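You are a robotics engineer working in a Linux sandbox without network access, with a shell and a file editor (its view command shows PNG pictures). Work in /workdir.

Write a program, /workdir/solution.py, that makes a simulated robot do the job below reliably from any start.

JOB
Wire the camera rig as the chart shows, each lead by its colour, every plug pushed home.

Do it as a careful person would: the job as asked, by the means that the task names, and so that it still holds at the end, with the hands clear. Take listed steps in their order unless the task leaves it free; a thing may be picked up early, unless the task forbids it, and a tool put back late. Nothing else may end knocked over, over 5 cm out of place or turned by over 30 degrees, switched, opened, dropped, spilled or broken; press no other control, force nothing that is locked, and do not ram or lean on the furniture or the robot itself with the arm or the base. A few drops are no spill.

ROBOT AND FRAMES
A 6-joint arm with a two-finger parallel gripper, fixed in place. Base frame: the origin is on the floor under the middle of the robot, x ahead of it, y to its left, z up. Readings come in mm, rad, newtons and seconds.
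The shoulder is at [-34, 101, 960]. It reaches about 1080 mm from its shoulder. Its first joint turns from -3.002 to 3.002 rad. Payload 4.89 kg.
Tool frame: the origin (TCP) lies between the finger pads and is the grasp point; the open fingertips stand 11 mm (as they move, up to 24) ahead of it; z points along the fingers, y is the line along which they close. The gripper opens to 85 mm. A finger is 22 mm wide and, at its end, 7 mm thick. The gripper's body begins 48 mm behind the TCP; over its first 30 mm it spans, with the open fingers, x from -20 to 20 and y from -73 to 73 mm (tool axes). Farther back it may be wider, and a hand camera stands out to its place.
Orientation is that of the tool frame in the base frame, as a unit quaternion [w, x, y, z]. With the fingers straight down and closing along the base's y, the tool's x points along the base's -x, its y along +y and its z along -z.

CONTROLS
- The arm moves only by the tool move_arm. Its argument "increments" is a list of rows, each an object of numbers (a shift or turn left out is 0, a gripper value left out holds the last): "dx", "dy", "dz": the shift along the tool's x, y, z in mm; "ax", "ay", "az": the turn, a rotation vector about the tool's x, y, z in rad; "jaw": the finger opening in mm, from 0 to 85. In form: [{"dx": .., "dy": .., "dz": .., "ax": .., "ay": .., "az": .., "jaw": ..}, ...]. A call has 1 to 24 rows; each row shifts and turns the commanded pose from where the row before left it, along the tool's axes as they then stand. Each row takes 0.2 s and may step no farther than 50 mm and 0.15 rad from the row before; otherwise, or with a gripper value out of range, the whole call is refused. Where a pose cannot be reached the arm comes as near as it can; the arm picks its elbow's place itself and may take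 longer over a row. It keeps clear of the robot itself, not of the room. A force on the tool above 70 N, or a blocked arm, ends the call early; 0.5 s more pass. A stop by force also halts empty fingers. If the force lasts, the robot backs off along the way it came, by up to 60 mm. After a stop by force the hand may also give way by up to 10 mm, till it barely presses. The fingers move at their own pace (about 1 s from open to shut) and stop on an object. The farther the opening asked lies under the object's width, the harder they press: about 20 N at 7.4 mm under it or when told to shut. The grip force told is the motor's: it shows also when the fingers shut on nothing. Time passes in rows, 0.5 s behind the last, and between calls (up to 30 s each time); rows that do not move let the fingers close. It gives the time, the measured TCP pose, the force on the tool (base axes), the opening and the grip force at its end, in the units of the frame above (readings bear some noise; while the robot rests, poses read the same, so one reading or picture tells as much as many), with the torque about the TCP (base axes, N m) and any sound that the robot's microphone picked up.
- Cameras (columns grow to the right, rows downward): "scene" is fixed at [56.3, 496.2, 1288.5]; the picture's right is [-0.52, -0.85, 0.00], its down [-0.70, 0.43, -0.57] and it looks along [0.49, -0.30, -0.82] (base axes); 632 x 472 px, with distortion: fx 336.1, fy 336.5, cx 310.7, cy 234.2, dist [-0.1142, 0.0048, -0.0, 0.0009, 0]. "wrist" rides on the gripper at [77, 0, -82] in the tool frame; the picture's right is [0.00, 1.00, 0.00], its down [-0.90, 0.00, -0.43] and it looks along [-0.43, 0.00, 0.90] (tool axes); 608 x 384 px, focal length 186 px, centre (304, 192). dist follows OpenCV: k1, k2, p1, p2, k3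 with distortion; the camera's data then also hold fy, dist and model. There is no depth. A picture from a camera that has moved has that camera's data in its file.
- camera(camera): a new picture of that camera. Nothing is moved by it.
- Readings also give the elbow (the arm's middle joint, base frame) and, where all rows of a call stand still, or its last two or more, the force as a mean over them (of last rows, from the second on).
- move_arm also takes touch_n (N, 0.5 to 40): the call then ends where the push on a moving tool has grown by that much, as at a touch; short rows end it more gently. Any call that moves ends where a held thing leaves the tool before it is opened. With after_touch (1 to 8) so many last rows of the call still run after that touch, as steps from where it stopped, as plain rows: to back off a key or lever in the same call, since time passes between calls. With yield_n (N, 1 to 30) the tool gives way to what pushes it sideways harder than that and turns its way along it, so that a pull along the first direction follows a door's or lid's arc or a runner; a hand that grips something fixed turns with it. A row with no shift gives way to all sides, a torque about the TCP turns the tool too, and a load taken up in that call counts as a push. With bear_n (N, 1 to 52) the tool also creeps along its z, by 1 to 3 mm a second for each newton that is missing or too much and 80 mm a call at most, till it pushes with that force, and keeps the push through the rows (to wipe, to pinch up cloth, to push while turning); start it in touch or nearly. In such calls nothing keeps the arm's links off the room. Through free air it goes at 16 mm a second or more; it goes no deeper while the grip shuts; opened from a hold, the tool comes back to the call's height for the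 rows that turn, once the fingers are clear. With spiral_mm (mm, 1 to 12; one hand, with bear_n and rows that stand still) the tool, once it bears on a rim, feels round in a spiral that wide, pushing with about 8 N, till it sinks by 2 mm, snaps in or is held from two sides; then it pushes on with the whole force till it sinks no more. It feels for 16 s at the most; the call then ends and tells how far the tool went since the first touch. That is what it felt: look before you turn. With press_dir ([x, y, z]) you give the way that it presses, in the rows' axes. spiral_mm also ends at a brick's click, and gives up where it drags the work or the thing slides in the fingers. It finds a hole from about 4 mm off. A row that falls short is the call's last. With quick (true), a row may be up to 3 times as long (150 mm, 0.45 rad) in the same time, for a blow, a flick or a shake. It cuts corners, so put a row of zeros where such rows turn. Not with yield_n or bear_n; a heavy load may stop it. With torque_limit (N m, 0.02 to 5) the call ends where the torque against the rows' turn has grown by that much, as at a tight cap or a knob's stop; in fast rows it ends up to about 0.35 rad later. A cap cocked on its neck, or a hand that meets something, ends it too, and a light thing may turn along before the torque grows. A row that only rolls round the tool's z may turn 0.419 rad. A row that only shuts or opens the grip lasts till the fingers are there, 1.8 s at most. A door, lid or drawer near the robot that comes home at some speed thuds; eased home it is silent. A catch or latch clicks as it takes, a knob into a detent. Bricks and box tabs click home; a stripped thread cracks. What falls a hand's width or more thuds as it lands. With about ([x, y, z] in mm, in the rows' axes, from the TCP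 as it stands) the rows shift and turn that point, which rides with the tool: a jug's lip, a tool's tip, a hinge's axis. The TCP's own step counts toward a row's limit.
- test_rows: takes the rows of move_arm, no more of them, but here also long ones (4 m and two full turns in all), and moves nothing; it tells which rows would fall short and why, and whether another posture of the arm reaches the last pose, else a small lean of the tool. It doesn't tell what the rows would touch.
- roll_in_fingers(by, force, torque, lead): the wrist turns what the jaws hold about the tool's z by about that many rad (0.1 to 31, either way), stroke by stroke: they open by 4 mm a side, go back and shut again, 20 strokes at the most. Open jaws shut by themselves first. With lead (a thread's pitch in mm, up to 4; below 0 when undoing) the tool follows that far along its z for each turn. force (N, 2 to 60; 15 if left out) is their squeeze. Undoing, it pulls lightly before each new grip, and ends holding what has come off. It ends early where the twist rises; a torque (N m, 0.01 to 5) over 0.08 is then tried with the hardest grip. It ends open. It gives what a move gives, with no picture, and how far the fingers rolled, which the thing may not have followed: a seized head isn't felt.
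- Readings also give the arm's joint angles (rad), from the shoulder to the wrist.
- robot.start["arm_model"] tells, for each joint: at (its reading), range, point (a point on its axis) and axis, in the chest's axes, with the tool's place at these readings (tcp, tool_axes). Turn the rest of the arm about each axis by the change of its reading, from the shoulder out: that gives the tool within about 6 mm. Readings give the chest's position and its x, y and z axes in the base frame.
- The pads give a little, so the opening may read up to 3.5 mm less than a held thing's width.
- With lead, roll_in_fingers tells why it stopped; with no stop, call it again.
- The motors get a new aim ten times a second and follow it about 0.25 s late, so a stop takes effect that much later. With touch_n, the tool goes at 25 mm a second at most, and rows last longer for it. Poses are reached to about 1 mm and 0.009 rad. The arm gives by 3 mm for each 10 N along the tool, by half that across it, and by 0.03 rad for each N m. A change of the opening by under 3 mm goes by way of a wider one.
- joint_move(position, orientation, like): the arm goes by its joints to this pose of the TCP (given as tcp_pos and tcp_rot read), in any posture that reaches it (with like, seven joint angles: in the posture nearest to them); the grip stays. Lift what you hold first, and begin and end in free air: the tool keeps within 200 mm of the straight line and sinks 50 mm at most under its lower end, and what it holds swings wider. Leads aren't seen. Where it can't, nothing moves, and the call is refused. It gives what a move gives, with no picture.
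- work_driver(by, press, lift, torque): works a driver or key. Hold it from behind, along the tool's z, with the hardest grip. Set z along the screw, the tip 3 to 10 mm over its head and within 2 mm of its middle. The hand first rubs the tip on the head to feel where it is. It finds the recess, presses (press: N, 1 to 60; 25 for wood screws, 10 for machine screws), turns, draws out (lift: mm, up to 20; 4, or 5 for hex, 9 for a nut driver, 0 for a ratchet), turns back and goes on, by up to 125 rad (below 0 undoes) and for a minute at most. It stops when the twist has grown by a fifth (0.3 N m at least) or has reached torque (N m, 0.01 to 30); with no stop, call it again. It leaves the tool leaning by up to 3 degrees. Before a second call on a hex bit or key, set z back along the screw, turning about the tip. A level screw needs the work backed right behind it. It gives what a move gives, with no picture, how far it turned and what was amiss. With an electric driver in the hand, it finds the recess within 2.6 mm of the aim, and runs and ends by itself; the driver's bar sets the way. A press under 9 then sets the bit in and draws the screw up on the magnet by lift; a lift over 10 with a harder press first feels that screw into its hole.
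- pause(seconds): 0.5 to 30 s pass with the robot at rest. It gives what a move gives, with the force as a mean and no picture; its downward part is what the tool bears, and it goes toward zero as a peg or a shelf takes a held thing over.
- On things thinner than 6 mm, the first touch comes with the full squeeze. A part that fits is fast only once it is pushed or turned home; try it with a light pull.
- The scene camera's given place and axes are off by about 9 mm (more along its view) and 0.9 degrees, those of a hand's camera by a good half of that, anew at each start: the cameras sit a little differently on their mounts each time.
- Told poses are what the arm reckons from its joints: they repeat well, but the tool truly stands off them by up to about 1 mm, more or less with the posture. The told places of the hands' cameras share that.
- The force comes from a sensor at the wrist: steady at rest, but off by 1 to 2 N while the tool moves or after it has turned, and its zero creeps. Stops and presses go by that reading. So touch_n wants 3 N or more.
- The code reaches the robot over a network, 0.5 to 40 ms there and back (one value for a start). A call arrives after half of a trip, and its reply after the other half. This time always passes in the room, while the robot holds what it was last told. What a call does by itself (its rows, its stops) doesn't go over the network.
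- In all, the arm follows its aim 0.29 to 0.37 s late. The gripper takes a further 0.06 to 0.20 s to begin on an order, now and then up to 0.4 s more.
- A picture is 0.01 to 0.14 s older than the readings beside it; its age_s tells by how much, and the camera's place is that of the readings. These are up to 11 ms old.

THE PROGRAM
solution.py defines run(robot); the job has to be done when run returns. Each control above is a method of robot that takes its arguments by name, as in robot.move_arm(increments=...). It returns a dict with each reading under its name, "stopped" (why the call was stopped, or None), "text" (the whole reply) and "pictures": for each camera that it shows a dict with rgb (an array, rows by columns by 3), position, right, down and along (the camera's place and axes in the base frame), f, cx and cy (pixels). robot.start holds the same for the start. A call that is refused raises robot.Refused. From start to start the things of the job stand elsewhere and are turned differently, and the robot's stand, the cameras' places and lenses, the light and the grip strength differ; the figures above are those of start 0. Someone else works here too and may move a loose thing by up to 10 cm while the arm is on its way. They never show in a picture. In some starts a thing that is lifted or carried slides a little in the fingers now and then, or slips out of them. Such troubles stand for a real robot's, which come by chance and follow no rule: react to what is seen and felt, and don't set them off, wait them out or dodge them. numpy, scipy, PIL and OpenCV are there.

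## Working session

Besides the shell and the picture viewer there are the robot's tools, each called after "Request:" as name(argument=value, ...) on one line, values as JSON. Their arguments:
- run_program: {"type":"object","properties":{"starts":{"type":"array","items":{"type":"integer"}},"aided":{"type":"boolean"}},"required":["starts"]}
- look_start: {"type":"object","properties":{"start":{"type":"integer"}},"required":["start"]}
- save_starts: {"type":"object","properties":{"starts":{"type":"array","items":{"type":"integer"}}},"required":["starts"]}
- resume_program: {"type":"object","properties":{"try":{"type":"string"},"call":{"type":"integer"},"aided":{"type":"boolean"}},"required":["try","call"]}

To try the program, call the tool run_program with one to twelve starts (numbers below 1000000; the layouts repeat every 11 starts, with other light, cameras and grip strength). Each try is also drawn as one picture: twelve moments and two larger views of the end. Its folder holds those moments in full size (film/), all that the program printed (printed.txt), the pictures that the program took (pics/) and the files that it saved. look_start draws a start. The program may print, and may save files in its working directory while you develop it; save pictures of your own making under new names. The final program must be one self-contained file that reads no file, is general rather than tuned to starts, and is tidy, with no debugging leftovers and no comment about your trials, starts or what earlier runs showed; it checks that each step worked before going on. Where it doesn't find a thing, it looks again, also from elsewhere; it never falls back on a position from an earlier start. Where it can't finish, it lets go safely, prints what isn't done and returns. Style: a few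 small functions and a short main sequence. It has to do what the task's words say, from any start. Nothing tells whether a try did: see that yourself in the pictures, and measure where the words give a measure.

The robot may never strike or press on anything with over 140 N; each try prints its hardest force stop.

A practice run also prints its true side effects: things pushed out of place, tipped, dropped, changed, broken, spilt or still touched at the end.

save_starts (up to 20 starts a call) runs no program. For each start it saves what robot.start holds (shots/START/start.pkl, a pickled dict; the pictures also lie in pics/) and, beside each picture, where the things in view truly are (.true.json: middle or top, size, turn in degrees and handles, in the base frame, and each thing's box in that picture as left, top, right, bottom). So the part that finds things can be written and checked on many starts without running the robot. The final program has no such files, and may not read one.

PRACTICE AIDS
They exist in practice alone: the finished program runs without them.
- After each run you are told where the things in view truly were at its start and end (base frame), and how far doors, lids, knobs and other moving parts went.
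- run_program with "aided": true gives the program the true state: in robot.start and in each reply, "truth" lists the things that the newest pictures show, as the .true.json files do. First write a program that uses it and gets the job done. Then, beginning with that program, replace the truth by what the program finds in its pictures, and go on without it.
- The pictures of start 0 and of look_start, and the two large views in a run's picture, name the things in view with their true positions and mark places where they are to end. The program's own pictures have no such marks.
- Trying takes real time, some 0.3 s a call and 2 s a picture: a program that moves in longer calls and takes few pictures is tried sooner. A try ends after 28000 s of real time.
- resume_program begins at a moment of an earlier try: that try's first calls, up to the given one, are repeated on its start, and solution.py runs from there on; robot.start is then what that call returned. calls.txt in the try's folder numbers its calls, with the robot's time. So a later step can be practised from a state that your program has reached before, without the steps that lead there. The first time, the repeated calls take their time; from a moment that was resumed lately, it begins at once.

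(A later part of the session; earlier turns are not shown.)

```bash
cd /workdir && cat src/f_plan.py
```

```text
# ---------------------------------------------------------------- reach and clearance

def arm_links(pose):
    """The wrist's and the forearm's joints at a pose, or None where the arm can't take it."""
    axes = tool_axes(pose)
    wrist = pose[:3] - 242.1 * axes[:, 2]
    x, y, z = wrist - SHOULDER
    if np.hypot(x, y) < 290:
        return None
    pan = np.arctan2(y, x) - np.arcsin(134 / np.hypot(x, y))
    tip, swing, spin = Rotation.from_matrix(turn(z=pose[3] - pan) @ turn(y=pose[4])).as_euler("YXZ")
    link = 100 * (np.cos(tip) * flat(pan) - np.sin(tip) * UP)
    out, up = (wrist - link - SHOULDER) @ flat(pan), z - link[2]
    if not 260 < np.hypot(out, up) < 800 or abs(spin) > 2.96 or abs(pose[3] - pan - spin) > 2 or abs(swing) > 1.25:
        return None
    bend = np.arccos((out ** 2 + up ** 2 - 425 ** 2 - 392 ** 2) / (2 * 425 * 392))
    lift = np.arctan2(out, up) - np.arctan2(392 * np.sin(bend), 425 + 392 * np.cos(bend))
    if not -1.0 < lift + bend - tip < 4.6:
        return None
    elbow = SHOULDER + 425 * (np.sin(lift) * flat(pan) + np.cos(lift) * UP)
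    forearm = wrist - link - 127 * flat(pan + np.pi / 2)
    return np.array([wrist - link, forearm, 0.75 * forearm + 0.25 * elbow, (forearm + elbow) / 2])


def hand_balls(opening):
    """Balls (x, y, z, radius) in the tool frame that fill the hand; the first twelve are the fingers."""
    half = opening / 2
    fingers = [[x, side * (half + 3.5), z, 4] for x in (-7.5, 7.5) for side in (-1, 1) for z in (20, 5, -10)]
    links = [[0, side * y, z, r] for side in (-1, 1)
             for y, z, r in ((half + 14, -26, 16), (half / 2 + 34, -48, 17), (46, -72, 22))]
    body = [[0, 0, -64, 24], [0, 0, -100, 40], [0, 0, -140, 42], [0, 0, -190, 46], [0, 0, -242, 64]]
    fittings = [[86, 0, -92, 28], [55, 0, -112, 22], [-41, 0, -93, 18]]
    return np.array(fingers + links + body + fittings, float)


def clearance(scene, pose, opening, cables=0.0):
    """The least gap between the robot and the fixed things; below zero where the pose won't do.

    Plugs in their sockets count as fixed, with `cables` mm of their cables, which arch towards the other row.
    """
    links, balls = arm_links(pose), hand_balls(opening)
    places, radii = balls[:, :3] @ tool_axes(pose).T + pose[:3], balls[:, 3]
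    if links is not None:
        places, radii = np.vstack([places, links]), np.concatenate([radii, [64, 60, 48, 48]])
    posts = [[SOCKETS[k] - [8 + cables * (k > 5), 8, 0], SOCKETS[k] + [8 + cables * (k < 6), 8, 38 + cables]]
             for k in scene.plugged]
    gaps = np.minimum(scene.rig_distance(places, np.array([*RIG_BOXES, *posts])),
                      np.minimum(scene.chart_distance(places), scene.front + TABLE_DEPTH - places[:, 0]) - 10)
    gaps[12:] = np.minimum(gaps[12:], places[12:, 2] - scene.table)
    return min((gaps - radii).min(), -1 if links is None else np.inf)


def with_yaws(pose):
    """The same pose with each winding of the wrist."""
    return [np.array([*pose[:3], wrap(pose[3]) + k * 2 * np.pi, pose[4]]) for k in (0, -1, 1)]


def best_winding(scene, pose, opening, cables=0.0):
    """The pose, wound so that the wrist can take it, and its clearance."""
    return max(((p, clearance(scene, p, opening, cables)) for p in with_yaws(pose)), key=lambda pair: pair[1])


def raised(pose, by):
    return np.asarray(pose, float) + [0, 0, by, 0, 0]


def least_gap(scene, way, opening):
    return min(clearance(scene, pose, opening, 35) for pose in between(way, 35))


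def route(scene, start, goal, opening, height):
    """Poses that lead up from the start, across at least that high over the table, and down to the goal."""
    ways = []
    for extra in (0, 50, 110):
        z = max(start[2], goal[2], scene.table + height) + extra
        first, last = raised(start, z - start[2]), raised(goal, z - goal[2])
        upright = [np.array([*first[:4], 0]), np.array([*last[:4], 0])]
        nearer = [p - [70, 0, 0, 0, 0] for p in upright]
        front = [np.array([min(p[0], scene.origin[0] + 40), *p[1:]]) for p in upright]
        home = np.array([scene.origin[0], (first[1] + last[1]) / 2, z, (first[3] + last[3]) / 2, 0])
        ways += [[first, *via, last] for via in ([], upright[:1], upright[1:], upright, nearer, [home], front)]
    enough = min(10, *(clearance(scene, pose, opening, 35) for pose in ways[0])) - 0.5
    gaps = []
    for way in ways:
        gaps.append(least_gap(scene, way, opening))
        if gaps[-1] > max(enough, 0):
            break
    return [*ways[np.argmax(gaps)], goal]


def travel(arm, scene, goal, opening, height):
    """Take the empty hand to a pose, over the rig's cables where it has to cross them."""
    goal = best_winding(scene, np.array(goal, float), opening)[0]
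    if scene.rig_distance(np.linspace(arm.place, goal[:3], 20) * [1, 1, 0] + scene.table * UP).min() < 40:
        height = max(height, 185)
    arm.move(*route(scene, arm.pose, goal, opening, height), jaw=opening, rest=1)


def carry(arm, scene, lift, *poses, **options):
    """Lift what is held, and go through the poses: straight, or else round what is in the way."""
    way = [raised(arm.pose, lift)]
    for pose in poses:
        way += [pose] if least_gap(scene, [way[-1], pose], AJAR) > 0 else route(scene, way[-1], pose, AJAR, 0)
    arm.move(*way, **options)


class Hold:
    """How a plug sits in the fingers."""

    def __init__(self, plug, place, axes, view=None):
        self.colour, self.seen, self.view = plug.colour, plug, view
        self.place, pin = axes.T @ (plug.place - place) * [1, 0, 1], axes.T @ plug.axes[:, 0] * [1, 0, 1]
        self.reversed = pin[0] < 0
        self.lean = np.arctan2(pin[2], abs(pin[0])) * (-1 if self.reversed else 1)
        self.tip = self.place + (13 + PIN_LENGTH[plug.colour]) * pin / np.linalg.norm(pin)
        self.on_edge = self.home = None

    def lying(self, place, heading):
        """The tool pose at which the plug lies level there."""
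        pose = np.array([0, 0, 0, heading + (0 if self.reversed else np.pi), self.lean])
        pose[:3] = place - tool_axes(pose) @ self.place
        return pose

    def upright(self, tip, yaw):
        """The tool pose at which the plug points down with its tip there."""
        pose = np.array([0, 0, 0, yaw, self.lean - np.pi / 2])
        pose[:3] = tip - tool_axes(pose) @ self.tip
        return pose


def grip_pose(plug, lean, reverse=False, under=4.5):
    """The tool pose with the finger ends behind the body's front and that far under its middle."""
    angle = lean + plug.dip
    ahead = 9 - FINGER_REACH * np.sin(angle) - FINGER_HALF * np.cos(angle) if lean else -1.0
    place = plug.place + ahead * flat(plug.heading)
    place[2] += FINGER_REACH * np.cos(lean) + FINGER_HALF * np.sin(lean) - under
    return np.array([*place, plug.heading + (0 if reverse else np.pi), lean])


def entry_yaw(scene, hold, socket, on_edge, wish=0.0, twist=0.0):
    """The best yaw of the hand for pushing the held plug into a socket, and the clearance there."""
    turns = np.arange(-6, 7) * np.pi / 8
    if hold.colour in BLADED:
        turns = twist + np.array([-np.pi / 2, np.pi / 2] if on_edge else [0.0])
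    home = scene.sockets[socket] - (PIN_LENGTH[hold.colour] - 4) * UP

    def gaps(yaw):
        return [clearance(scene, hold.upright(home, yaw), AJAR, cables) for cables in (0, 35)]

    def merit(yaw):
        hard, soft = gaps(yaw)
        return 5 * min(hard, 5) + min(soft, 5) - 4 * abs(yaw - wish)

    yaw = max(scene.yaw + turns, key=merit)
    return yaw, gaps(yaw)[0]


def tilt_for(scene, plug):
    """A lean of the hand at which it can grip the plug and also push it into its next socket, or None."""
    socket = scene.empty_sockets(plug.colour)[0]
    for lean in (1.05, 0.92, 0.8):
        pose, gap = best_winding(scene, grip_pose(plug, lean), AJAR, 25)
        if gap > 6 and clearance(scene, raised(pose, 70), AJAR) > 0:
            hold = Hold(plug, pose[:3], tool_axes(pose))
            if all(entry_yaw(scene, hold, socket, on_edge)[1] > 1 for on_edge in {True, plug.colour not in BLADED}):
                return lean
    return None


def table_spots(scene):
    xs, ys = np.arange(40.0, 350, 12), np.arange(-500.0, 501, 12)
    return np.array([[scene.front + x, scene.middle + y, scene.table + 7] for x in xs for y in ys])


def resting_places(scene, leads, plug):
    """The plug as it could be laid on free parts of the table, the best first; headings count on from its own."""
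    space, spots = leads.space(plug.colour, plug), table_spots(scene)
    spots = spots[space(spots) > 10]
    choices = []
    for change in np.arange(-9, 10) * 0.3:
        way = flat(plug.heading + change)
        merit = np.min([space(spots + 12 * way) + 4, space(spots - 5 * way), space(spots - 25 * way) + 4,
                        np.full(len(spots), 30)], 0)
        merit -= 0.05 * np.linalg.norm(spots - plug.place, axis=1) + 4 * abs(change)
        merit += 0.2 * np.minimum(scene.edge_distance(spots), 80)
        for socket in scene.filled_sockets(plug.colour):
            tail = spots - 45 * way - scene.sockets[socket]
            length = np.linalg.norm(tail[:, :2], axis=1)
            merit -= np.clip(length - 255, 0, None) + 20 * np.clip(-0.2 - tail @ way / length, 0, None)
        choices += [(merit[k], spots[k], change) for k in np.argsort(-merit)[:150]]
    choices.sort(key=lambda choice: -choice[0])
    return (Plug(plug.colour, [*place, plug.heading + change, 0, 0]) for _, place, change in choices)


def plan_shift(scene, leads, plug):
    """How to take a plug from above and where to lay it: reversed or not, the plug laid, the yaw and the lean."""
    for reverse in (False, True):
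        pose, gap = best_winding(scene, grip_pose(plug, 0, reverse), AJAR, 20)
        for laid in resting_places(scene, leads, plug) if gap > 1 else ():
            change = laid.state[3] - plug.heading
            above = np.array([*laid.place + 20 * UP, pose[3] + change, 0])
            if (abs(change) > 0.8 or not reverse) and clearance(scene, above, AJAR, 35) > 8:
                lean = tilt_for(scene, laid)
                leaning = (np.array([*grip_pose(laid, tilt)[:3], above[3], tilt]) for tilt in np.linspace(0, lean or 0, 5))
                if lean and (reverse or all(clearance(scene, tilted, AJAR, 25) > 6 for tilted in leaning)):
                    return reverse, laid, above[3], lean
    return None


def landing_place(scene, leads, colour):
    """Where a lead's second plug can lie while the first goes into its device: a merit and the place."""
    def over(value, limit):
        return np.clip(value - limit, 0, None)

    spots = table_spots(scene)
    local, away = scene.local(spots), spots - scene.sockets[scene.wiring[colour][0]]
    merit = np.minimum(leads.space(colour)(spots), 50)
    merit -= over(np.abs(np.linalg.norm(away[:, :2], axis=1) - 285), 25) + over(290, np.abs(local[:, 1]))
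    merit -= over(120, scene.chart_distance(spots + 70 * UP)) + over(np.hypot(spots[:, 0], spots[:, 1]), 900)
    merit -= 0.15 * np.abs(local[:, 0] - 60) + 0.01 * over(110, scene.edge_distance(spots)) ** 2
    for earlier in scene.landings[colour]:
        merit -= 0.4 * over(100, np.linalg.norm(spots - earlier, axis=1))
    return merit.max(), spots[merit.argmax()]


def aloft(scene, place, height, yaw, lean):
    """A pose that high over the table and within reach, for a cable to hang down over a place."""
    outward = np.arctan2(place[1], place[0])
    for nearer in (*sorted(range(-100, 200, 20), key=abs), 0):
        for part in (0, 0.3, 0.6, 1):
            turned = yaw + part * (outward - yaw)
            pose = np.array([*place + (scene.table + height - place[2]) * UP, turned, lean])
            pose[:3] -= nearer * flat(outward) + 52 * flat(turned) * bool(lean)
            if arm_links(pose) is not None:
                return pose
    return pose


def cable_places(scene, leads, colour):
    """Places where a lead's cable could be taken from above, with its heading there, the best first."""
    view = leads.views[len(leads.views) // 2]
    seen = {}
    for other in HUES:
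        points, boxes = scene.surface(view, np.argwhere(colour_maps(scene, view)[other] > 0.6)[:, ::-1].astype(float), 3)
        on_rig = (boxes >= 0) & ((other != "blue") | (boxes < 3)) & scene.before_chart(view, points)
        seen[other] = np.vstack([leads.points[other], points[on_rig]])
    own, others = seen.pop(colour), np.vstack(list(seen.values()))
    plugs = np.vstack([SHOULDER, *(thick_places(scene, view, colour) for view in leads.views)])
    choices = []
    for place in own[::max(1, len(own) // 250)]:
        near = own[np.linalg.norm(own - place, axis=1) < 13]
        spread, axes = np.linalg.eigh(np.cov(near[:, :2].T, ddof=0))
        if spread[0] < 5 and spread[1] > 30:
            place, heading = near.mean(0), np.arctan2(axes[1, 1], axes[0, 1])
            mine, theirs = (np.abs((points - place) @ turn(z=heading)) for points in (own, others))
            taken = np.sum((mine[:, 0] < 15) & (np.abs(mine[:, 1] - 14) < 8)) + np.sum((theirs[:, :2] < [15, 22]).all(1))
            from_plug = np.linalg.norm(plugs - place, axis=1).min()
            choices.append((taken + 0.05 * min(abs(from_plug - 55), 120) + 0.1 * (place[2] - scene.table), place, heading))
    return [(place, heading) for _, place, heading in sorted(choices, key=lambda choice: choice[0])]


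def free_stretch(scene, leads, colour):
    """The two ends of the freest stretch of the table, 170 mm long."""
    spots = table_spots(scene)
    space = leads.space(colour)
    spots = spots[(space(spots) > 25) & (spots[:, 0] < 820)]
    lines = np.array([np.linspace(spots + 170 * flat(angle), spots, 4) for angle in np.arange(-3, 4) * np.pi / 6])
    lines = lines.transpose(0, 2, 1, 3).reshape(-1, 4, 3)
    return lines[np.argmax(np.minimum(space(lines), 70) @ [1, 0.3, 0.3, 1] + space(lines).min(1))][[0, -1]]
```

```bash
cd /workdir && cat src/g_do.py src/dev.py mk.sh
```

```text
# ---------------------------------------------------------------- looking

def side_views(arm, rig):
    """Pictures of both halves of the table and of the rig between them."""
    side, views = 1 if arm.place[1] > rig[1] else -1, []
    for y, lean in ((300, 0.15), (300, -0.35), (0, 0.0), (-300, -0.35), (-300, 0.15)):
        arm.move([rig[0] + 75, rig[1] + side * y, rig[2] + 186, 0, lean], jaw=WIDE, rest=1)
        views.append(arm.look())
    return views


def set_up(arm):
    """The scene with the wiring that the chart shows, or None."""
    rig, views = find_rig(arm)
    if rig is None:
        return None
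    scene = Scene(rig, views + side_views(arm, rig))
    for back, up, lean in ((270, 290, -0.85), (240, 340, -0.7), (300, 250, -1.0), (220, 400, -0.5)):
        travel(arm, scene, [*scene.chart_point(0, 0) + [-back, 0, up], 0, lean], WIDE, 200)
        scene.wiring = read_chart(scene, arm.look())
        if scene.wiring:
            return scene
    return None


def survey(arm, scene):
    """Look over the table; follow the rig if it has moved, and forget any plug that has left its socket."""
    side = 300 if arm.place[1] > scene.origin[1] else -300
    travel(arm, scene, [*scene.origin + [75, side, 186], 0, 0.15], AJAR, 150)
    views = side_views(arm, scene.origin)
    rig = guess_rig(views[2]) if len(scene.plugged) < 5 else None
    if rig is not None and np.linalg.norm(rig[:2] - scene.origin[:2]) + 150 * abs(rig[3] - scene.yaw) > 15:
        print("   rig moved", rig)  # DEV
        rig = find_rig(arm)[0]
        if rig is not None:
            scene.place_rig(rig)
    for socket, hold in list(scene.plugged.items()):
        hidden = sum(filled(scene, views[2], standing(scene, colour, socket)) for colour in HUES) > 0.4
        if not hidden and max(filled(scene, view, standing(scene, hold.colour, socket)) for view in views) < 0.5:
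            print("   not standing", hold.colour, socket)  # DEV
            del scene.plugged[socket]
    return Leads(scene, views)


def close_views(arm, scene, place, heading):
    """Pictures from close by on both sides of something that lies along a heading."""
    outward, views = np.arctan2(place[1], place[0]), []
    stances = [(up, yaw, 0) for up in (55, 95) for yaw in (heading + np.pi, heading, outward)]
    stances += [(up, outward + off, lean) for up in (95, 150, 230) for lean in (0, -0.45) for off in (0, 0.7, -0.7)]
    for aside in (60, -60):
        poses = []
        for up, yaw, lean in stances:
            pose = np.array([*place + aside * flat(heading + np.pi / 2), yaw, lean])
            pose[:3] -= tool_axes(pose) @ [50, 0, up]
            poses.append(best_winding(scene, pose, AJAR, 40))
        pose, gap = max(poses, key=lambda pair: min(pair[1], 12))
        if gap < 2:
            raise Mishap("no room to look")
        travel(arm, scene, pose, AJAR, 62)
        views.append(arm.look())
    return views


def inspect(arm, scene, plug):
    """A close look at a plug: the plug (None if it isn't there) and the pictures."""
    views = close_views(arm, scene, plug.place, plug.heading)
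    patches = [Patch(scene, view, plug.colour, plug.place, 36) for view in views]
    guesses = [Plug(plug.colour, plug.state + [0, 0, 0, about, 0, 0]) for about in (0, np.pi)]
    plug = min((fit_plug(patches, guess, [8, 8, 8, 0.5, 0.3, 0.3]) for guess in guesses), key=lambda p: p.misfit)
    print("   seen", plug, '%.2f' % min(filled(scene, view, plug) for view in views))  # DEV
    if min(filled(scene, view, plug) for view in views) < 0.6:
        return None, views
    if abs(plug.dip) < 0.07 and abs(plug.roll) < 0.15 and abs(plug.place[2] - scene.table - 7) < 1.8:
        level = Plug(plug.colour, [*plug.place[:2], scene.table + 7, plug.heading, 0, 0])
        plug = fit_plug(patches, level, [3, 3, 0, 0.2, 0, 0])
    return plug, views


# ---------------------------------------------------------------- taking plugs

def let_go(arm, opening=AJAR):
    arm.jaw(opening)
    back = arm.pose.copy()
    back[:3] += 25 * (UP - arm.axes[:, 2])
    arm.move(back, raised(back, 30), step=20)


def wound(arm, pose):
    """The pose, with the wrist wound as it is now."""
    return np.array([*pose[:3], arm.pose[3] + wrap(pose[3] - arm.pose[3]), pose[4]])


def look_again(arm, scene, plug, slack):
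    """The plug as the hand's camera shows it now, or None if it is gone or partly hidden; and the picture."""
    view = arm.look()
    patches = [Patch(scene, view, plug.colour, plug.place, 38)]
    guesses = [Plug(plug.colour, [*plug.points([ahead, 0, 0]), *plug.state[3:]]) for ahead in (0, -13, 10)]
    again = min((fit_plug(patches, guess, slack) for guess in guesses), key=lambda p: p.misfit)
    shift = (again.place - plug.place) @ plug.axes
    print("   again", shift, "%.2f" % filled(scene, view, again))  # DEV
    return again if filled(scene, view, again) > 0.75 and np.all(np.abs(shift[:2]) < [24, 9]) else None, view


def close_on(arm, scene, plug, lean, reverse, under):
    """Lower the fingers round a plug and shut them, anew if it has slid along; how it sits in them, or None."""
    for least, most in ((-3, 7), (-4.5, 8), (-4.5, 10)):
        pose = wound(arm, grip_pose(plug, lean, reverse, under))
        if not arm.move(raised(pose, 2), pose, step=5, touch_n=7):
            arm.move(raised(arm.pose, 0.7))
        if arm.place[2] > pose[2] + under - 1.2:
            if arm.width < 20:
                break
            arm.jaw(18.5)
            continue
        arm.jaw(0.0)
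        height, roll = max(plug.place[2], scene.table + arm.width / 2), np.pi / 4 if arm.width > 17 else plug.roll
        gripped = Plug(plug.colour, [*plug.place[:2], height, plug.heading, plug.dip, roll])
        seen, view = look_again(arm, scene, gripped, [3, 3, 0, 0.3, 0, 0])
        if seen is None or arm.width > 21:
            break
        ahead = (seen.place - plug.place - arm.place + pose[:3]) @ flat(plug.heading)
        if arm.width > 12.5 and least - 3 * (not lean) < ahead < most:
            return Hold(seen, arm.place, arm.axes, view)
        arm.jaw(AJAR + 2)
        plug = Plug(plug.colour, [*seen.place[:2], *plug.state[2:]])
    print("   no grip", (arm.pose - pose).round(2), arm.width)  # DEV
    return let_go(arm, AJAR + 4)


def pick(arm, scene, plug, lean, reverse, under):
    """Grip a plug where it lies; how it sits in the fingers, or None."""
    travel(arm, scene, raised(grip_pose(plug, lean, reverse, under), 30), AJAR, 80)
    plug = look_again(arm, scene, plug, [6, 6, 0, 0.4, 0, 0])[0]
    if plug is None:
        return None
    arm.move(raised(wound(arm, grip_pose(plug, lean, reverse, under)), 16), step=15)
    return close_on(arm, scene, plug, lean, reverse, under)


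def put_down(arm, scene, hold, pose):
    """Bring the held plug down on the table at a pose, pin first so that its cable trails behind."""
    behind = raised(pose, 30)
    behind[:3] += 30 * flat(pose[3]) * (-1 if hold.reversed else 1)
    arm.move(*route(scene, arm.pose, behind, AJAR, 60), raised(pose, 10), step=25)
    arm.move(raised(pose, -1), step=4, touch_n=5)


def tilt_hand(arm, scene, hold, heading, lean):
    """Lean the hand over a plug just put down, the loosened fingers keeping it in line, and grip it again."""
    place = arm.place + arm.axes @ hold.place - 2 * flat(heading)
    plug = Plug(hold.colour, [*place[:2], scene.table + 7, heading, 0, 0])
    arm.jaw(arm.width + 3.5)
    tilts = np.linspace(max(arm.pose[4], 0.05), lean, 8)
    if arm.move(*(wound(arm, grip_pose(plug, tilt, under=3)) for tilt in tilts), step=25, touch_n=12):
        return close_on(arm, scene, plug, lean, False, 4.5)
    return let_go(arm, AJAR + 9)


def grasp(arm, scene, leads, plug):
    """Get a plug into the leaning hand, straight away or by way of a free place; how it sits there, or None."""
    def depth(along, tolerated):
        high, low = (crowding(scene, views, plug, along, heights) for heights in ((1, 5), (-5,)))
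        print("   crowd %.2f %.2f" % (high, low))  # DEV
        return high < tolerated and np.clip(plug.place[2] - scene.table - (4.8 if low > 0.02 else 2.5), 2.2, 6)

    plug, views = inspect(arm, scene, plug)
    if plug is None:
        return None
    lean = abs(plug.dip) < 0.15 and abs(plug.roll) < 0.25 and tilt_for(scene, plug)
    under = lean and depth((-22, 11), 0.02)
    print("   lean", under and lean)  # DEV
    hold = under and pick(arm, scene, plug, lean, False, under)
    if hold:
        return hold
    under = depth((-12, 11), 0.15)
    plan = under and plan_shift(scene, leads, plug)
    print("   shift", plan and (plan[0], plan[1].place[:2].round().tolist(), round(np.degrees(plan[1].heading)), plan[3]))  # DEV
    hold = plan and pick(arm, scene, plug, 0, plan[0], under)
    if not hold:
        return None
    reverse, laid, yaw, lean = plan
    pose = hold.lying(laid.place, laid.heading)
    put_down(arm, scene, hold, np.array([*pose[:3], yaw, pose[4]]))
    return let_go(arm, AJAR + 9) if reverse else tilt_hand(arm, scene, hold, laid.heading, lean)


def give_back(arm, scene, leads, hold):
    """Lay a plug that won't go in on the table again."""
    side = 1 if scene.local(arm.place)[1] > 0 else -1
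    near = Plug(hold.colour, [*scene.room([60, side * 300, 7 - HUB_HEIGHT]), side * np.pi / 2, 0, 0])
    poses = (best_winding(scene, hold.lying(laid.place, laid.heading), AJAR, 25) for laid in resting_places(scene, leads, near))
    arm.move(raised(arm.pose, max(0, scene.table + 200 - arm.place[2])))
    put_down(arm, scene, hold, next((pose for pose, gap in poses if gap > 6), hold.lying(near.place, near.heading)))
    let_go(arm, AJAR + 9)


# ---------------------------------------------------------------- plugging in

def hanging_way(scene, leads, colour, start, goal, lean):
    """Poses that lift a whole lead and carry it, clear of the rig and well inside the table's edges, to over a place."""
    middle = np.median(np.vstack([leads.points[colour], start]), 0)
    here, there = scene.local(np.array([middle, goal]))[:, 1]
    stops = [((start + middle) / 2, 240), (middle, 470 if abs(here) > 230 else 590)]
    stops += [(scene.room([60, y, 0]), 590) for y in np.sign(there) * np.array([-220, 0, 220]) if (y - here) * there > 0]
    return [aloft(scene, scene.inside(place), height, np.arctan2(place[1], place[0]) / 2, lean) for place, height in stops]


def lay_out(arm, scene, leads, hold, spot, yaw):
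    """Lift the whole lead and lay its other plug at a spot, on the way to its device; a picture from aloft."""
    away = (spot - scene.sockets[scene.wiring[hold.colour][0]]) * [1, 1, 0]
    away /= np.linalg.norm(away)
    lean = max(hold.lean - np.pi / 2, -0.55)
    over = aloft(scene, spot + 15 * away, 470, yaw, lean)
    carry(arm, scene, 70, *hanging_way(scene, leads, hold.colour, arm.place, spot, lean), over, step=28, rest=8)
    view = arm.look()
    arm.move(raised(over, -50), aloft(scene, spot - 60 * away, 345, yaw, lean), step=16)
    return view


def bring_over(arm, scene, hold, socket, yaw):
    """Lift a lead's second plug and let the slack down between the devices and the hub; a picture from aloft."""
    ends, lean = list(scene.wiring[hold.colour]), max(hold.lean - np.pi / 2, -0.55)
    halfway, gap = (arm.place + scene.sockets[ends].mean(0)) / 2, scene.room([70, SOCKETS[ends, 1].mean(), 0])
    carry(arm, scene, 80, aloft(scene, halfway, 260, yaw, lean), aloft(scene, gap, 330, yaw, lean), step=25, rest=1)
    return arm.look()


def socket_shift(scene, view, socket):
    """How far a socket's square shows from where it was taken to be; nothing if it is hidden."""
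    local, pixels = matched_corners(view, [*scene.origin, scene.yaw], 9)
    own = np.linalg.norm(local - SOCKETS[socket], axis=1) < 20
    print("   square", own.any())  # DEV
    return (view.on_level(pixels[own], scene.sockets[socket][2]) - scene.room(local[own])).mean(0) if own.any() else 0


def sweep_socket(arm, scene, pose):
    """Feel the top beside a socket and circle just over it to push cables aside; the pose with the pin at the hole."""
    ring = [np.array([*14 * flat(scene.yaw + angle), 0, 0]) for angle in np.arange(13) * np.pi / 6]
    arm.move(raised(pose + ring[0], 12), step=15)
    arm.move(raised(pose + ring[0], -4), step=3, touch_n=5)
    print("   top %.1f" % (arm.place[2] - pose[2]))  # DEV
    pose = raised(pose, min(arm.place[2] - pose[2], 6))
    arm.move(raised(arm.pose, 1.3))
    arm.move(*(raised(pose + offset, 1.3) for offset in ring), step=8, touch_n=9)
    arm.move(raised(pose, 1.5), step=8)
    return pose


def plug_in(arm, scene, hold, socket, yaw):
    """Push the held plug into a socket till it snaps home; False, with the plug still held, if it won't."""
    way = SOCKETS[socket] + [[20 * (socket < 6), 0, 70], [0, 0, 32]]
    arm.move(*(hold.upright(tip, yaw) for tip in scene.room(way)), step=20, rest=1)
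    pose = sweep_socket(arm, scene, hold.upright(scene.sockets[socket] + socket_shift(scene, arm.look(), socket), yaw))
    for regrips in range(3):
        arm.feel_in()
        sank = -arm.reply.get("the tool went since the first touch", [0, 0, 0])[2]
        print("   in %d yaw %.2f" % (socket, yaw - scene.yaw), arm.reply.get("heard"), "depth %.1f sank %.1f" % (pose[2] - arm.place[2], sank), (arm.place - pose[:3])[:2], arm.width)  # DEV
        if "snap" in str(arm.reply.get("heard")):
            arm.look()  # DEV
            return True
        if regrips == 2 or min(sank, pose[2] - arm.place[2]) < 4 - 2 * regrips:
            break
        arm.jaw(arm.width + 3.5)
        arm.move(raised(arm.pose, 4), step=4)
        arm.jaw(0.0)
        if arm.width < 12.5:
            raise Mishap("the plug has left the fingers")
        hold.tip += 4 * -arm.axes[2]
    arm.move(raised(pose, 12), raised(pose, 65), step=12)
    return False


def connect(arm, scene, leads, hold):
    """Take the held plug to its socket, the device's first, push it home and let go; or else keep hold of it."""
    socket = scene.empty_sockets(hold.colour)[0]
    if scene.filled_sockets(hold.colour):
        wish = np.sign(scene.local(arm.place)[1]) * (1.9 if socket > 5 else 0.15)
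        view = bring_over(arm, scene, hold, socket, np.clip(wish, -1.5, 1.5))
    else:
        spot = landing_place(scene, leads, hold.colour)[1]
        scene.landings[hold.colour].append(spot)
        print("   land", spot.round(), scene.local(spot).round())  # DEV
        wish = np.sign(scene.local(spot)[1]) * 1.9
        view = lay_out(arm, scene, leads, hold, spot, np.clip(wish, -1.5, 1.5))
    if hold.on_edge is None:
        hold.on_edge = hold.colour in BLADED and blade_on_edge(hold, [hold.view, view])
    for on_edge in (hold.on_edge, not hold.on_edge, hold.on_edge):
        yaw, gap = entry_yaw(scene, hold, socket, on_edge, wish, np.pi / 4 * (arm.width > 17))
        if arm.width > 10 and gap > -4 and plug_in(arm, scene, hold, socket, yaw):
            scene.plugged[socket], hold.home, hold.on_edge = hold, arm.pose, on_edge
            let_go(arm, max(AJAR, arm.width + 6))
            arm.look()  # DEV
            return


def deliver(arm, scene, leads, hold):
    """Connect the held plug; whatever stays in the fingers is laid back on the table."""
    try:
        connect(arm, scene, leads, hold)
    finally:
        if 1.5 < arm.width < 21:
            give_back(arm, scene, leads, hold)


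# ---------------------------------------------------------------- leads that offer no plug to grip

def unplug(arm, scene, socket):
    """Pull a plug out of its socket again; how it sits in the fingers, or None."""
    hold = scene.plugged[socket]
    back = raised(hold.home, 25)
    back[:3] -= 25 * tool_axes(back)[:, 2]
    travel(arm, scene, raised(back, 30), AJAR + 6, 185)
    if arm.move(back, raised(hold.home, 1), step=6, touch_n=8):
        arm.jaw(0.0)
        if 12.5 < arm.width < 21:
            arm.move(raised(hold.home, 25), step=5)
            return scene.plugged.pop(socket)
    let_go(arm)
    return None


def take_cable(arm, scene, colour, place, heading):
    """Grip a cable from above near a place; True if it is in the fingers."""
    views = close_views(arm, scene, place, heading)
    spots = place + np.array([[0, y, z] for y in np.arange(-25, 25.1) for z in np.arange(-3, 70.0)]) @ turn(z=heading).T
    cover = np.mean([np.min([sample(colour_maps(scene, view)[colour], view.pixels(spots + x * flat(heading)))
                             for view in views], 0) for x in (-4, 0, 4)], 0)
    if cover.max() < 0.6:
        return False
    best = spots[np.argmax(np.minimum(cover, 0.9) - 0.002 * np.linalg.norm(spots - place, axis=1))]
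    core = np.average(spots, axis=0, weights=cover ** 2 * (np.linalg.norm(spots - best, axis=1) < 6))
    poses = [best_winding(scene, np.array([*core + 24 * UP, heading + about, 0]), AJAR) for about in (0, np.pi)]
    pose, gap = max(poses, key=lambda pair: pair[1])
    print("   cable", place, core, gap)  # DEV
    if gap <= -1:
        return False
    travel(arm, scene, raised(pose, 25), AJAR - 3, 80)
    if not arm.move(raised(pose, -8), step=5, touch_n=5):
        arm.move(raised(arm.pose, 0.7))
    arm.jaw(0.0)
    print("   cable width", arm.width, arm.place - pose[:3])  # DEV
    if not 1.5 < arm.width < 16:
        let_go(arm)
        return False
    return True


def spread_out(arm, scene, leads, colour, setbacks):
    """Take a lead by its cable and lay it out on a free stretch of the table."""
    for place, heading in cable_places(scene, leads, colour):
        poses = [np.array([*place + 26 * UP, heading + about, 0]) for about in (0, np.pi)]
        if not setbacks.at(colour, place) and max(best_winding(scene, pose, AJAR)[1] for pose in poses) > 1:
            setbacks.add(colour, place)
            if take_cable(arm, scene, colour, place, heading):
                first, last = free_stretch(scene, leads, colour)
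                way = hanging_way(scene, leads, colour, place, first, -0.4)
                way += [aloft(scene, first, height, 0, -0.4) for height in (430, 230)]
                carry(arm, scene, 70, *way, aloft(scene, last, 45, 0, 0), step=22)
                let_go(arm, AJAR + 9)
            return


def start_over(arm, scene, leads, colour, setbacks):
    """Lift a lead as a whole, by its plug in the rig or by its cable, to lay it elsewhere."""
    print("   start over", colour)  # DEV
    setbacks.restarts[colour] += 1
    for socket in scene.filled_sockets(colour):
        hold = unplug(arm, scene, socket)
        if hold:
            return deliver(arm, scene, leads, hold)
    return spread_out(arm, scene, leads, colour, setbacks)


# ---------------------------------------------------------------- the job

class Setbacks:
    """Where things have been tried already, and how often each lead has been started over."""

    def __init__(self):
        self.places, self.restarts = [], dict.fromkeys(HUES, 0)

    def add(self, colour, place):
        self.places.append((colour, place))

    def at(self, colour, place):
        return sum(c == colour and np.linalg.norm(p - place) < 12 for c, p in self.places)


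def choose(scene, leads, setbacks):
    """The colour to go on with and its best plug, or None for a plug if the lead has to be started over.

    Leads on top come first, and those of the middle sockets, so that none has to pass under another's arch.
    """
    def lead_merit(colour):
        if scene.filled_sockets(colour):
            return 70
        from_rig = np.abs(scene.local(np.vstack([leads.points[colour], SHOULDER]))[:, 1]).mean()
        further_in = sum(0 < SOCKETS[k, 1] / SOCKETS[scene.wiring[colour][0], 1] < 1
                         for k in range(6, 12) if k not in scene.plugged)
        return (min(landing_place(scene, leads, colour)[0], 40) / 2 - 12 * min(leads.covered[colour], 3) ** 1.6
                - 0.03 * from_rig - 26 * further_in)

    def plug_merit(plug):
        free = leads.space(plug.colour, plug)(plug.points([[x, y, 0] for x in (-12, 0, 8) for y in (-9, 9)])).min()
        doubtful = sum(filled(scene, view, plug) > 0.6 for view in leads.views) < 2
        return (2 * np.clip(free, -3, 10) + 5 * bool(tilt_for(scene, plug))
                - 45 * setbacks.at(plug.colour, plug.place) - 20 * doubtful)

    choices = []
    for colour in filter(scene.empty_sockets, HUES):
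        merit = lead_merit(colour)
        choices += [(merit + plug_merit(plug), colour, plug) for plug in leads.plugs[colour]]
        choices.append((merit - 24 - 15 * setbacks.restarts[colour], colour, None))
    print("  ", " ".join("%s%.0f" % (c[0], m) for m, c, p in choices if p))  # DEV
    return max(choices, key=lambda choice: choice[0])[1:]


def next_step(arm, scene, leads, setbacks):
    """Put one more plug in, or else change something so that it may work the next time."""
    colour, plug = choose(scene, leads, setbacks)
    if plug is None:
        start_over(arm, scene, leads, colour, setbacks)
    else:
        setbacks.add(colour, plug.place)
        hold = grasp(arm, scene, leads, plug)
        if hold:
            deliver(arm, scene, leads, hold)


def draw_back(arm):
    """After a mishap, open the fingers and raise the hand as far as it goes freely."""
    arm.jaw(AJAR + 9)
    with suppress(Mishap):
        arm.move(raised(arm.pose, 60), step=15, touch_n=15)


def run(robot):
    np.set_printoptions(suppress=True, precision=1, linewidth=200)  # DEV
    arm, scene, setbacks = Arm(robot), None, Setbacks()
    for step in range(70):
        try:
            scene = scene or set_up(arm)
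            if scene:
                leads = survey(arm, scene)
                print("[%d] %.0fs" % (len(REC.log), arm.reply["clock"]), sorted(scene.plugged))  # DEV
                if len(scene.plugged) == len(SOCKETS):
                    print("All six leads are connected.")
                    return
                next_step(arm, scene, leads, setbacks)
            elif step > 1:
                break
        except (Mishap, robot.Refused) as mishap:
            print("   mishap", str(mishap)[:60])  # DEV
            draw_back(arm)
    missing = filter(scene.empty_sockets, HUES) if scene else ["the rig or its chart wasn't found"]
    print("Not done: " + ", ".join(missing))


_run = run
def run(robot):
    import pickle, sys, io, builtins, traceback
    def slim(r): return dict(r, pictures={c: {k: v for k, v in p.items() if k != "rgb"} for c, p in r.get("pictures", {}).items()})
    class Rec:
        def __init__(s):
            s.start = robot.start; s.Refused = robot.Refused; s.log = [("start", {}, slim(robot.start))]
        def __getattr__(s, name):
            def call(**kw):
                r = getattr(robot, name)(**kw)
                s.log.append((name, kw, slim(r)))
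                if r.get("stopped") and "it sank" not in r["stopped"]: print("   [%d] STOP %s" % (len(s.log) - 1, r["stopped"][:110]))
                if r.get("heard") and r.get("heard") != "snap": print("   [%d] HEARD %s" % (len(s.log) - 1, r["heard"]))
                if "short" in r.get("text", ""): print("   [%d] SHORT %s" % (len(s.log) - 1, [l[:150] for l in r["text"].split("\n") if "short" in l]))
                return r
            return call
    global REC, print
    REC = Rec()
    out = open("log.txt", "w")
    print = lambda *a: (builtins.print(*a, file=out, flush=True), builtins.print(*a) if str(a[0])[:3] in ("Not", "All") else None)
    try:
        _run(REC)
    except Exception:
        print(traceback.format_exc()); raise
    finally:
        pickle.dump(REC.log, open("rec.pkl", "wb"))
cat src/[a-z]_*.py src/dev.py > solution.py; python3 -m pyflakes solution.py 2>/dev/null | grep -v "REC\|traceback\|'time'\|redefinition"; python3 -c "import ast;ast.parse(open('solution.py').read())"; date
```

```bash
cd /workdir && ls; cat t21.py lg.py replay.py cl.py crop.py fin.py; ls runs | tail -30
```

```text
base.py
cal1.npy
cl.py
crop.py
e1.py
e2.py
e3.py
e4.py
e5.py
ed.py
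exp.py
fin.py
first.pkl
g1.py
g2.py
g3.py
g4.py
g5.py
g6.py
lg.py
lib.py
mk.sh
mont.py
pics
pv.py
rec.py
replay.py
runs
shots
show.py
sol_009.py
solution.py
sq.py
src
src_009
src_012
src_014
src_015
start0
survey.pkl
sv.py
t1.py
t10.py
t11.py
t12.py
t13.py
t14.py
t15.py
t16.py
t17.py
t18.py
t19.py
t2.py
t20.py
t21.py
t3.py
t4.py
t5.py
t6.py
t7.py
t8.py
t9.py
tr.py
tr2.py
v
z.py
from replay import *
d=sys.argv[1]; col=sys.argv[2]
log,P,steps,mount,scene=setup(d); ims=[]
print(scene.gain)
for i in map(int,sys.argv[3].split(',')):
    j=[p for p in P if p<=i][-1]; v=views_of(log,[j],mount)[0]
    im=(255*(v.rgb[120:290,234:374,::-1]/255.)**.6).astype(np.uint8); cv=colour_maps(scene,v)[col][120:290,234:374]
    for x in (im,np.repeat((cv*255).astype(np.uint8)[...,None],3,2)):
        x=cv2.resize(x,None,fx=2.2,fy=2.2,interpolation=cv2.INTER_NEAREST); cv2.putText(x,str(j),(3,14),0,.55,(0,255,255)); ims.append(x)
    print(j,[(v.rgb[r-2:r+3,302:307]*scene.gain).mean((0,1)).round().tolist() for r in (215,230,245,260)])
mont(ims,'v/a.png',6,1)
# one line per step
import re,sys
for d in sys.argv[1:]:
    a=None
    if ':' in d: d,a=d.split(':',1)
    t=open(f'runs/{d}/log.txt').read(); print('==',d)
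    out=[]
    for st in re.split(r'\n(?=\[\d+\])',t)[1:]:
        L=st.split('\n'); o=re.match(r'\[(\d+)\]',L[0]).group(1)+' n%d'%len(eval(L[0][L[0].index('s [')+2:]))
        for l in L[1:]:
            l=l.strip()
            if m:=re.match(r'seen (\w+) \[(.*?)\] m\S+ (\S+)',l): o+=' %s(%s)%s'%(m[1][:2],','.join('%.0f'%float(x) for x in m[2].split()),'' if float(m[3])>.9 else 'f'+m[3])
            elif m:=re.match(r'crowd (\S+) (\S+)',l): o+=('' if m[1]==m[2]=='0.00' else f' c{m[1]}/{m[2]}')
            elif m:=re.match(r'lean (\S+)',l): o+=' L'+m[1] if m[1][0] in '01' else ''
            elif m:=re.match(r'again \[(.*?)\] (\S+)',l):
                v=[float(x) for x in m[1].split()]
                if max(map(abs,v))>2 or float(m[2])<.8: o+=' a(%.0f,%.0f)%s'%(v[0],v[1],'' if float(m[2])>.8 else 'f'+m[2])
            elif m:=re.match(r'in (\d+) yaw (\S+) (\S+) depth (\S+) sank (\S+)',l): o+=f' in{m[1]}y{float(m[2]):.1f}'+(f'OK{m[4]}' if m[3]=='snap' else f'FAIL d{m[4]} s{m[5]}')
            elif l.startswith('square'): o+=' sq?' if 'False' in l else ''
            elif l.startswith('top'): o=re.sub(' T$','',o)+' t'+l[4:]
            elif 'STOP' in l and 'as much as was asked' in l: o+=' T'
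            elif 'SHORT' in l: o+=' SHORT'
            elif m:=re.match(r'shift \((\w+), \[(\S+), (\S+)\], (\S+), (\S+)\)',l): o+=' >%s%.0f,%.0f,%s,L%s'%('R' if m[1]=='True' else '',float(m[2]),float(m[3]),m[4],m[5])
            elif re.match(r'([a-z]-?\d+ ?)*$',l) or l.startswith(('land','blade')): pass
            else: o+=' |'+re.sub(r'\s+',' ',l)[:70]
        out.append(o)
    print('\n'.join(eval('out[%s]'%a) if a else out))
# rebuilds scene + views from a recorded run
from lib import *
import re
def views_of(log,idx,mount): return [View(log[i][2]['pictures']['wrist'],mount) for i in idx]
def setup(d):
    log=load(d); P=[i for i,p in pics(log)]
    t=open(f'runs/{d}/log.txt').read()
    steps=[int(m) for m in re.findall(r'^\[(\d+)\]',t,re.M)]
    import io,contextlib
    v=views_of(log,P[:6],np.zeros(6))
    with contextlib.redirect_stdout(io.StringIO()):
        rig,mount=fit_rig_and_mount(v,guess_rig(v[0]),np.zeros(6))
    v=views_of(log,P[:11],mount); scene=Scene(rig,v)
    scene.wiring={'blue':(6,0),'yellow':(7,2),'purple':(8,3),'red':(9,5),'green':(10,1),'orange':(11,4)}
    return log,P,steps,mount,scene
def ortho(scene,views,res=1.0,z=3):
    xs=scene.front+np.arange(470,-10,-res); ys=scene.middle+np.arange(560,-560,-res)
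    g=np.stack(np.broadcast_arrays(xs[:,None],ys[None],scene.table+z),-1)
    out=np.zeros(g.shape,np.float32); best=np.full(g.shape[:2],1e9)
    for v in views:
        px=v.pixels(g).astype(np.float32); im=cv2.remap(v.rgb*scene.gain,px,None,cv2.INTER_CUBIC)
        ok=(px[...,0]>0)&(px[...,0]<607)&(px[...,1]>0)&(px[...,1]<383)&(cv2.remap(cv2.erode(v.rgb.max(2),np.ones((5,5))),px,None,1)>0)
        c=np.abs(g[...,1]-v.place[1])+.01*np.abs(px[...,1]-120)+(px[...,1]>235)*150
        u=ok&(c<best); out[u]=im[u]; best[u]=c[u]
    return np.clip(out[...,::-1]*1.25,0,255).astype(np.uint8)
if __name__=='__main__':
    ims=[]
    for a in sys.argv[1:]:
        d,sel=a.split(':',1); log,P,steps,mount,scene=setup(d)
        for s in eval('steps[%s]'%sel) if ':' in sel else [steps[int(k)] for k in sel.split(',')]:
            v=views_of(log,[i for i in P if i<s][-5:],mount); im=ortho(scene,v,1.4); cv2.putText(im,d+' '+str(s),(3,14),0,.55,(0,255,255)); ims.append(im)
    mont(ims,'v/a.png',2,1)
# calls with pose, force and the truth of one colour's plugs
import sys,numpy as np
from rec import load
from scipy.spatial.transform import Rotation as R
d,a,b,col=sys.argv[1],int(sys.argv[2]),int(sys.argv[3]),sys.argv[4]
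log=load(d)
for i in range(a,min(b+1,len(log))):
    n,k,r=log[i]
    if 'tcp_rot' not in r: r=dict(last,truth=r.get('truth'),stopped=None) if i>a else None
    if r is None: continue
    last=r
    w,x,y,z=r['tcp_rot']; A=R.from_quat([x,y,z,w]).as_matrix(); yaw=np.arctan2(-A[0,1],A[1,1]); lean=np.arctan2(-A[:,2]@[np.cos(yaw),np.sin(yaw),0],-A[2,2])
    T=[(tuple(int(v) for v in t['centre']),int(t.get('yaw',0)),t.get('tilt')) for t in r.get('truth') or [] if t['name']==col+' plug' and (len(sys.argv)<6 or np.hypot(t['centre'][0]-r['tcp_pos'][0],t['centre'][1]-r['tcp_pos'][1])<float(sys.argv[5]))]
    print(i,n[:3],len(k.get('increments',[])),np.round(r['tcp_pos']).astype(int),'%.2f %.2f'%(yaw,lean),'w%.1f'%r['width'],np.round(r['force']).astype(int),'T' if r.get('stopped') else '',*T)
# crop.py x0 x1 y0 y1 cols scale RUN:a-b ...
from rec import *
x0,x1,y0,y1,cols=map(int,sys.argv[1:6]); sc=float(sys.argv[6]); ims=[]
for s in sys.argv[7:]:
    d,r=s.split(':'); log=load(d)
    for part in r.split(','):
        a,b=map(int,(part+'-'+part).split('-')[:2])
        for i,p in pics(log):
            if a<=i<=b:
                im=(255*(p['rgb'][y0:y1,x0:x1,::-1]/255.)**.7).astype(np.uint8); im=cv2.resize(im,None,fx=sc,fy=sc,interpolation=cv2.INTER_CUBIC)
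                cv2.putText(im,d[-2:]+' '+str(i),(3,14),0,.55,(0,255,255)); ims.append(im)
mont(ims,'v/a.png',cols,1)
from rec import *
import re
ims=[]
for a in sys.argv[1:]:
    d,sel=a.split(':',1); log=load(d)
    steps=[int(m) for m in re.findall(r'^\[(\d+)\]',open(f'runs/{d}/log.txt').read(),re.M)]+[len(log)]
    for k in sel.split(','):
        s=steps[int(k)]; P=[i for i,p in pics(log) if i<s]
        im=log[P[-3]][2]['pictures']['wrist']['rgb'][40:250,140:470,::-1]
        im=cv2.resize((255*(im/255.)**.7).astype(np.uint8),None,fx=1.5,fy=1.5,interpolation=cv2.INTER_CUBIC); cv2.putText(im,d+' '+str(s),(3,14),0,.55,(0,255,255)); ims.append(im)
mont(ims,'v/a.png',4,1)
010_start7
011_start2
012_start0
012_start1
012_start4
012_start7
013_start1
014_start13
014_start14
014_start16
014_start17
014_start19
014_start20
014_start21
015_start22
015_start24
015_start25
015_start27
015_start28
015_start31
016_start24
017_start16
018_start20
019_start23
019_start26
019_start29
019_start30
019_start32
019_start35
019_start36
```

```bash
cd /workdir && python3 lg.py 019_26 | head -40; python3 lg.py 019_29 | head -50; python3 lg.py 019_36
```

```text
Traceback (most recent call last):
  File "/workdir/lg.py", line 6, in <module>
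    t=open(f'runs/{d}/log.txt').read(); print('==',d)
      ~~~~^^^^^^^^^^^^^^^^^^^^^
FileNotFoundError: [Errno 2] No such file or directory: 'runs/019_26/log.txt'
Traceback (most recent call last):
  File "/workdir/lg.py", line 6, in <module>
    t=open(f'runs/{d}/log.txt').read(); print('==',d)
      ~~~~^^^^^^^^^^^^^^^^^^^^^
FileNotFoundError: [Errno 2] No such file or directory: 'runs/019_29/log.txt'
Traceback (most recent call last):
  File "/workdir/lg.py", line 6, in <module>
    t=open(f'runs/{d}/log.txt').read(); print('==',d)
      ~~~~^^^^^^^^^^^^^^^^^^^^^
FileNotFoundError: [Errno 2] No such file or directory: 'runs/019_36/log.txt'
```

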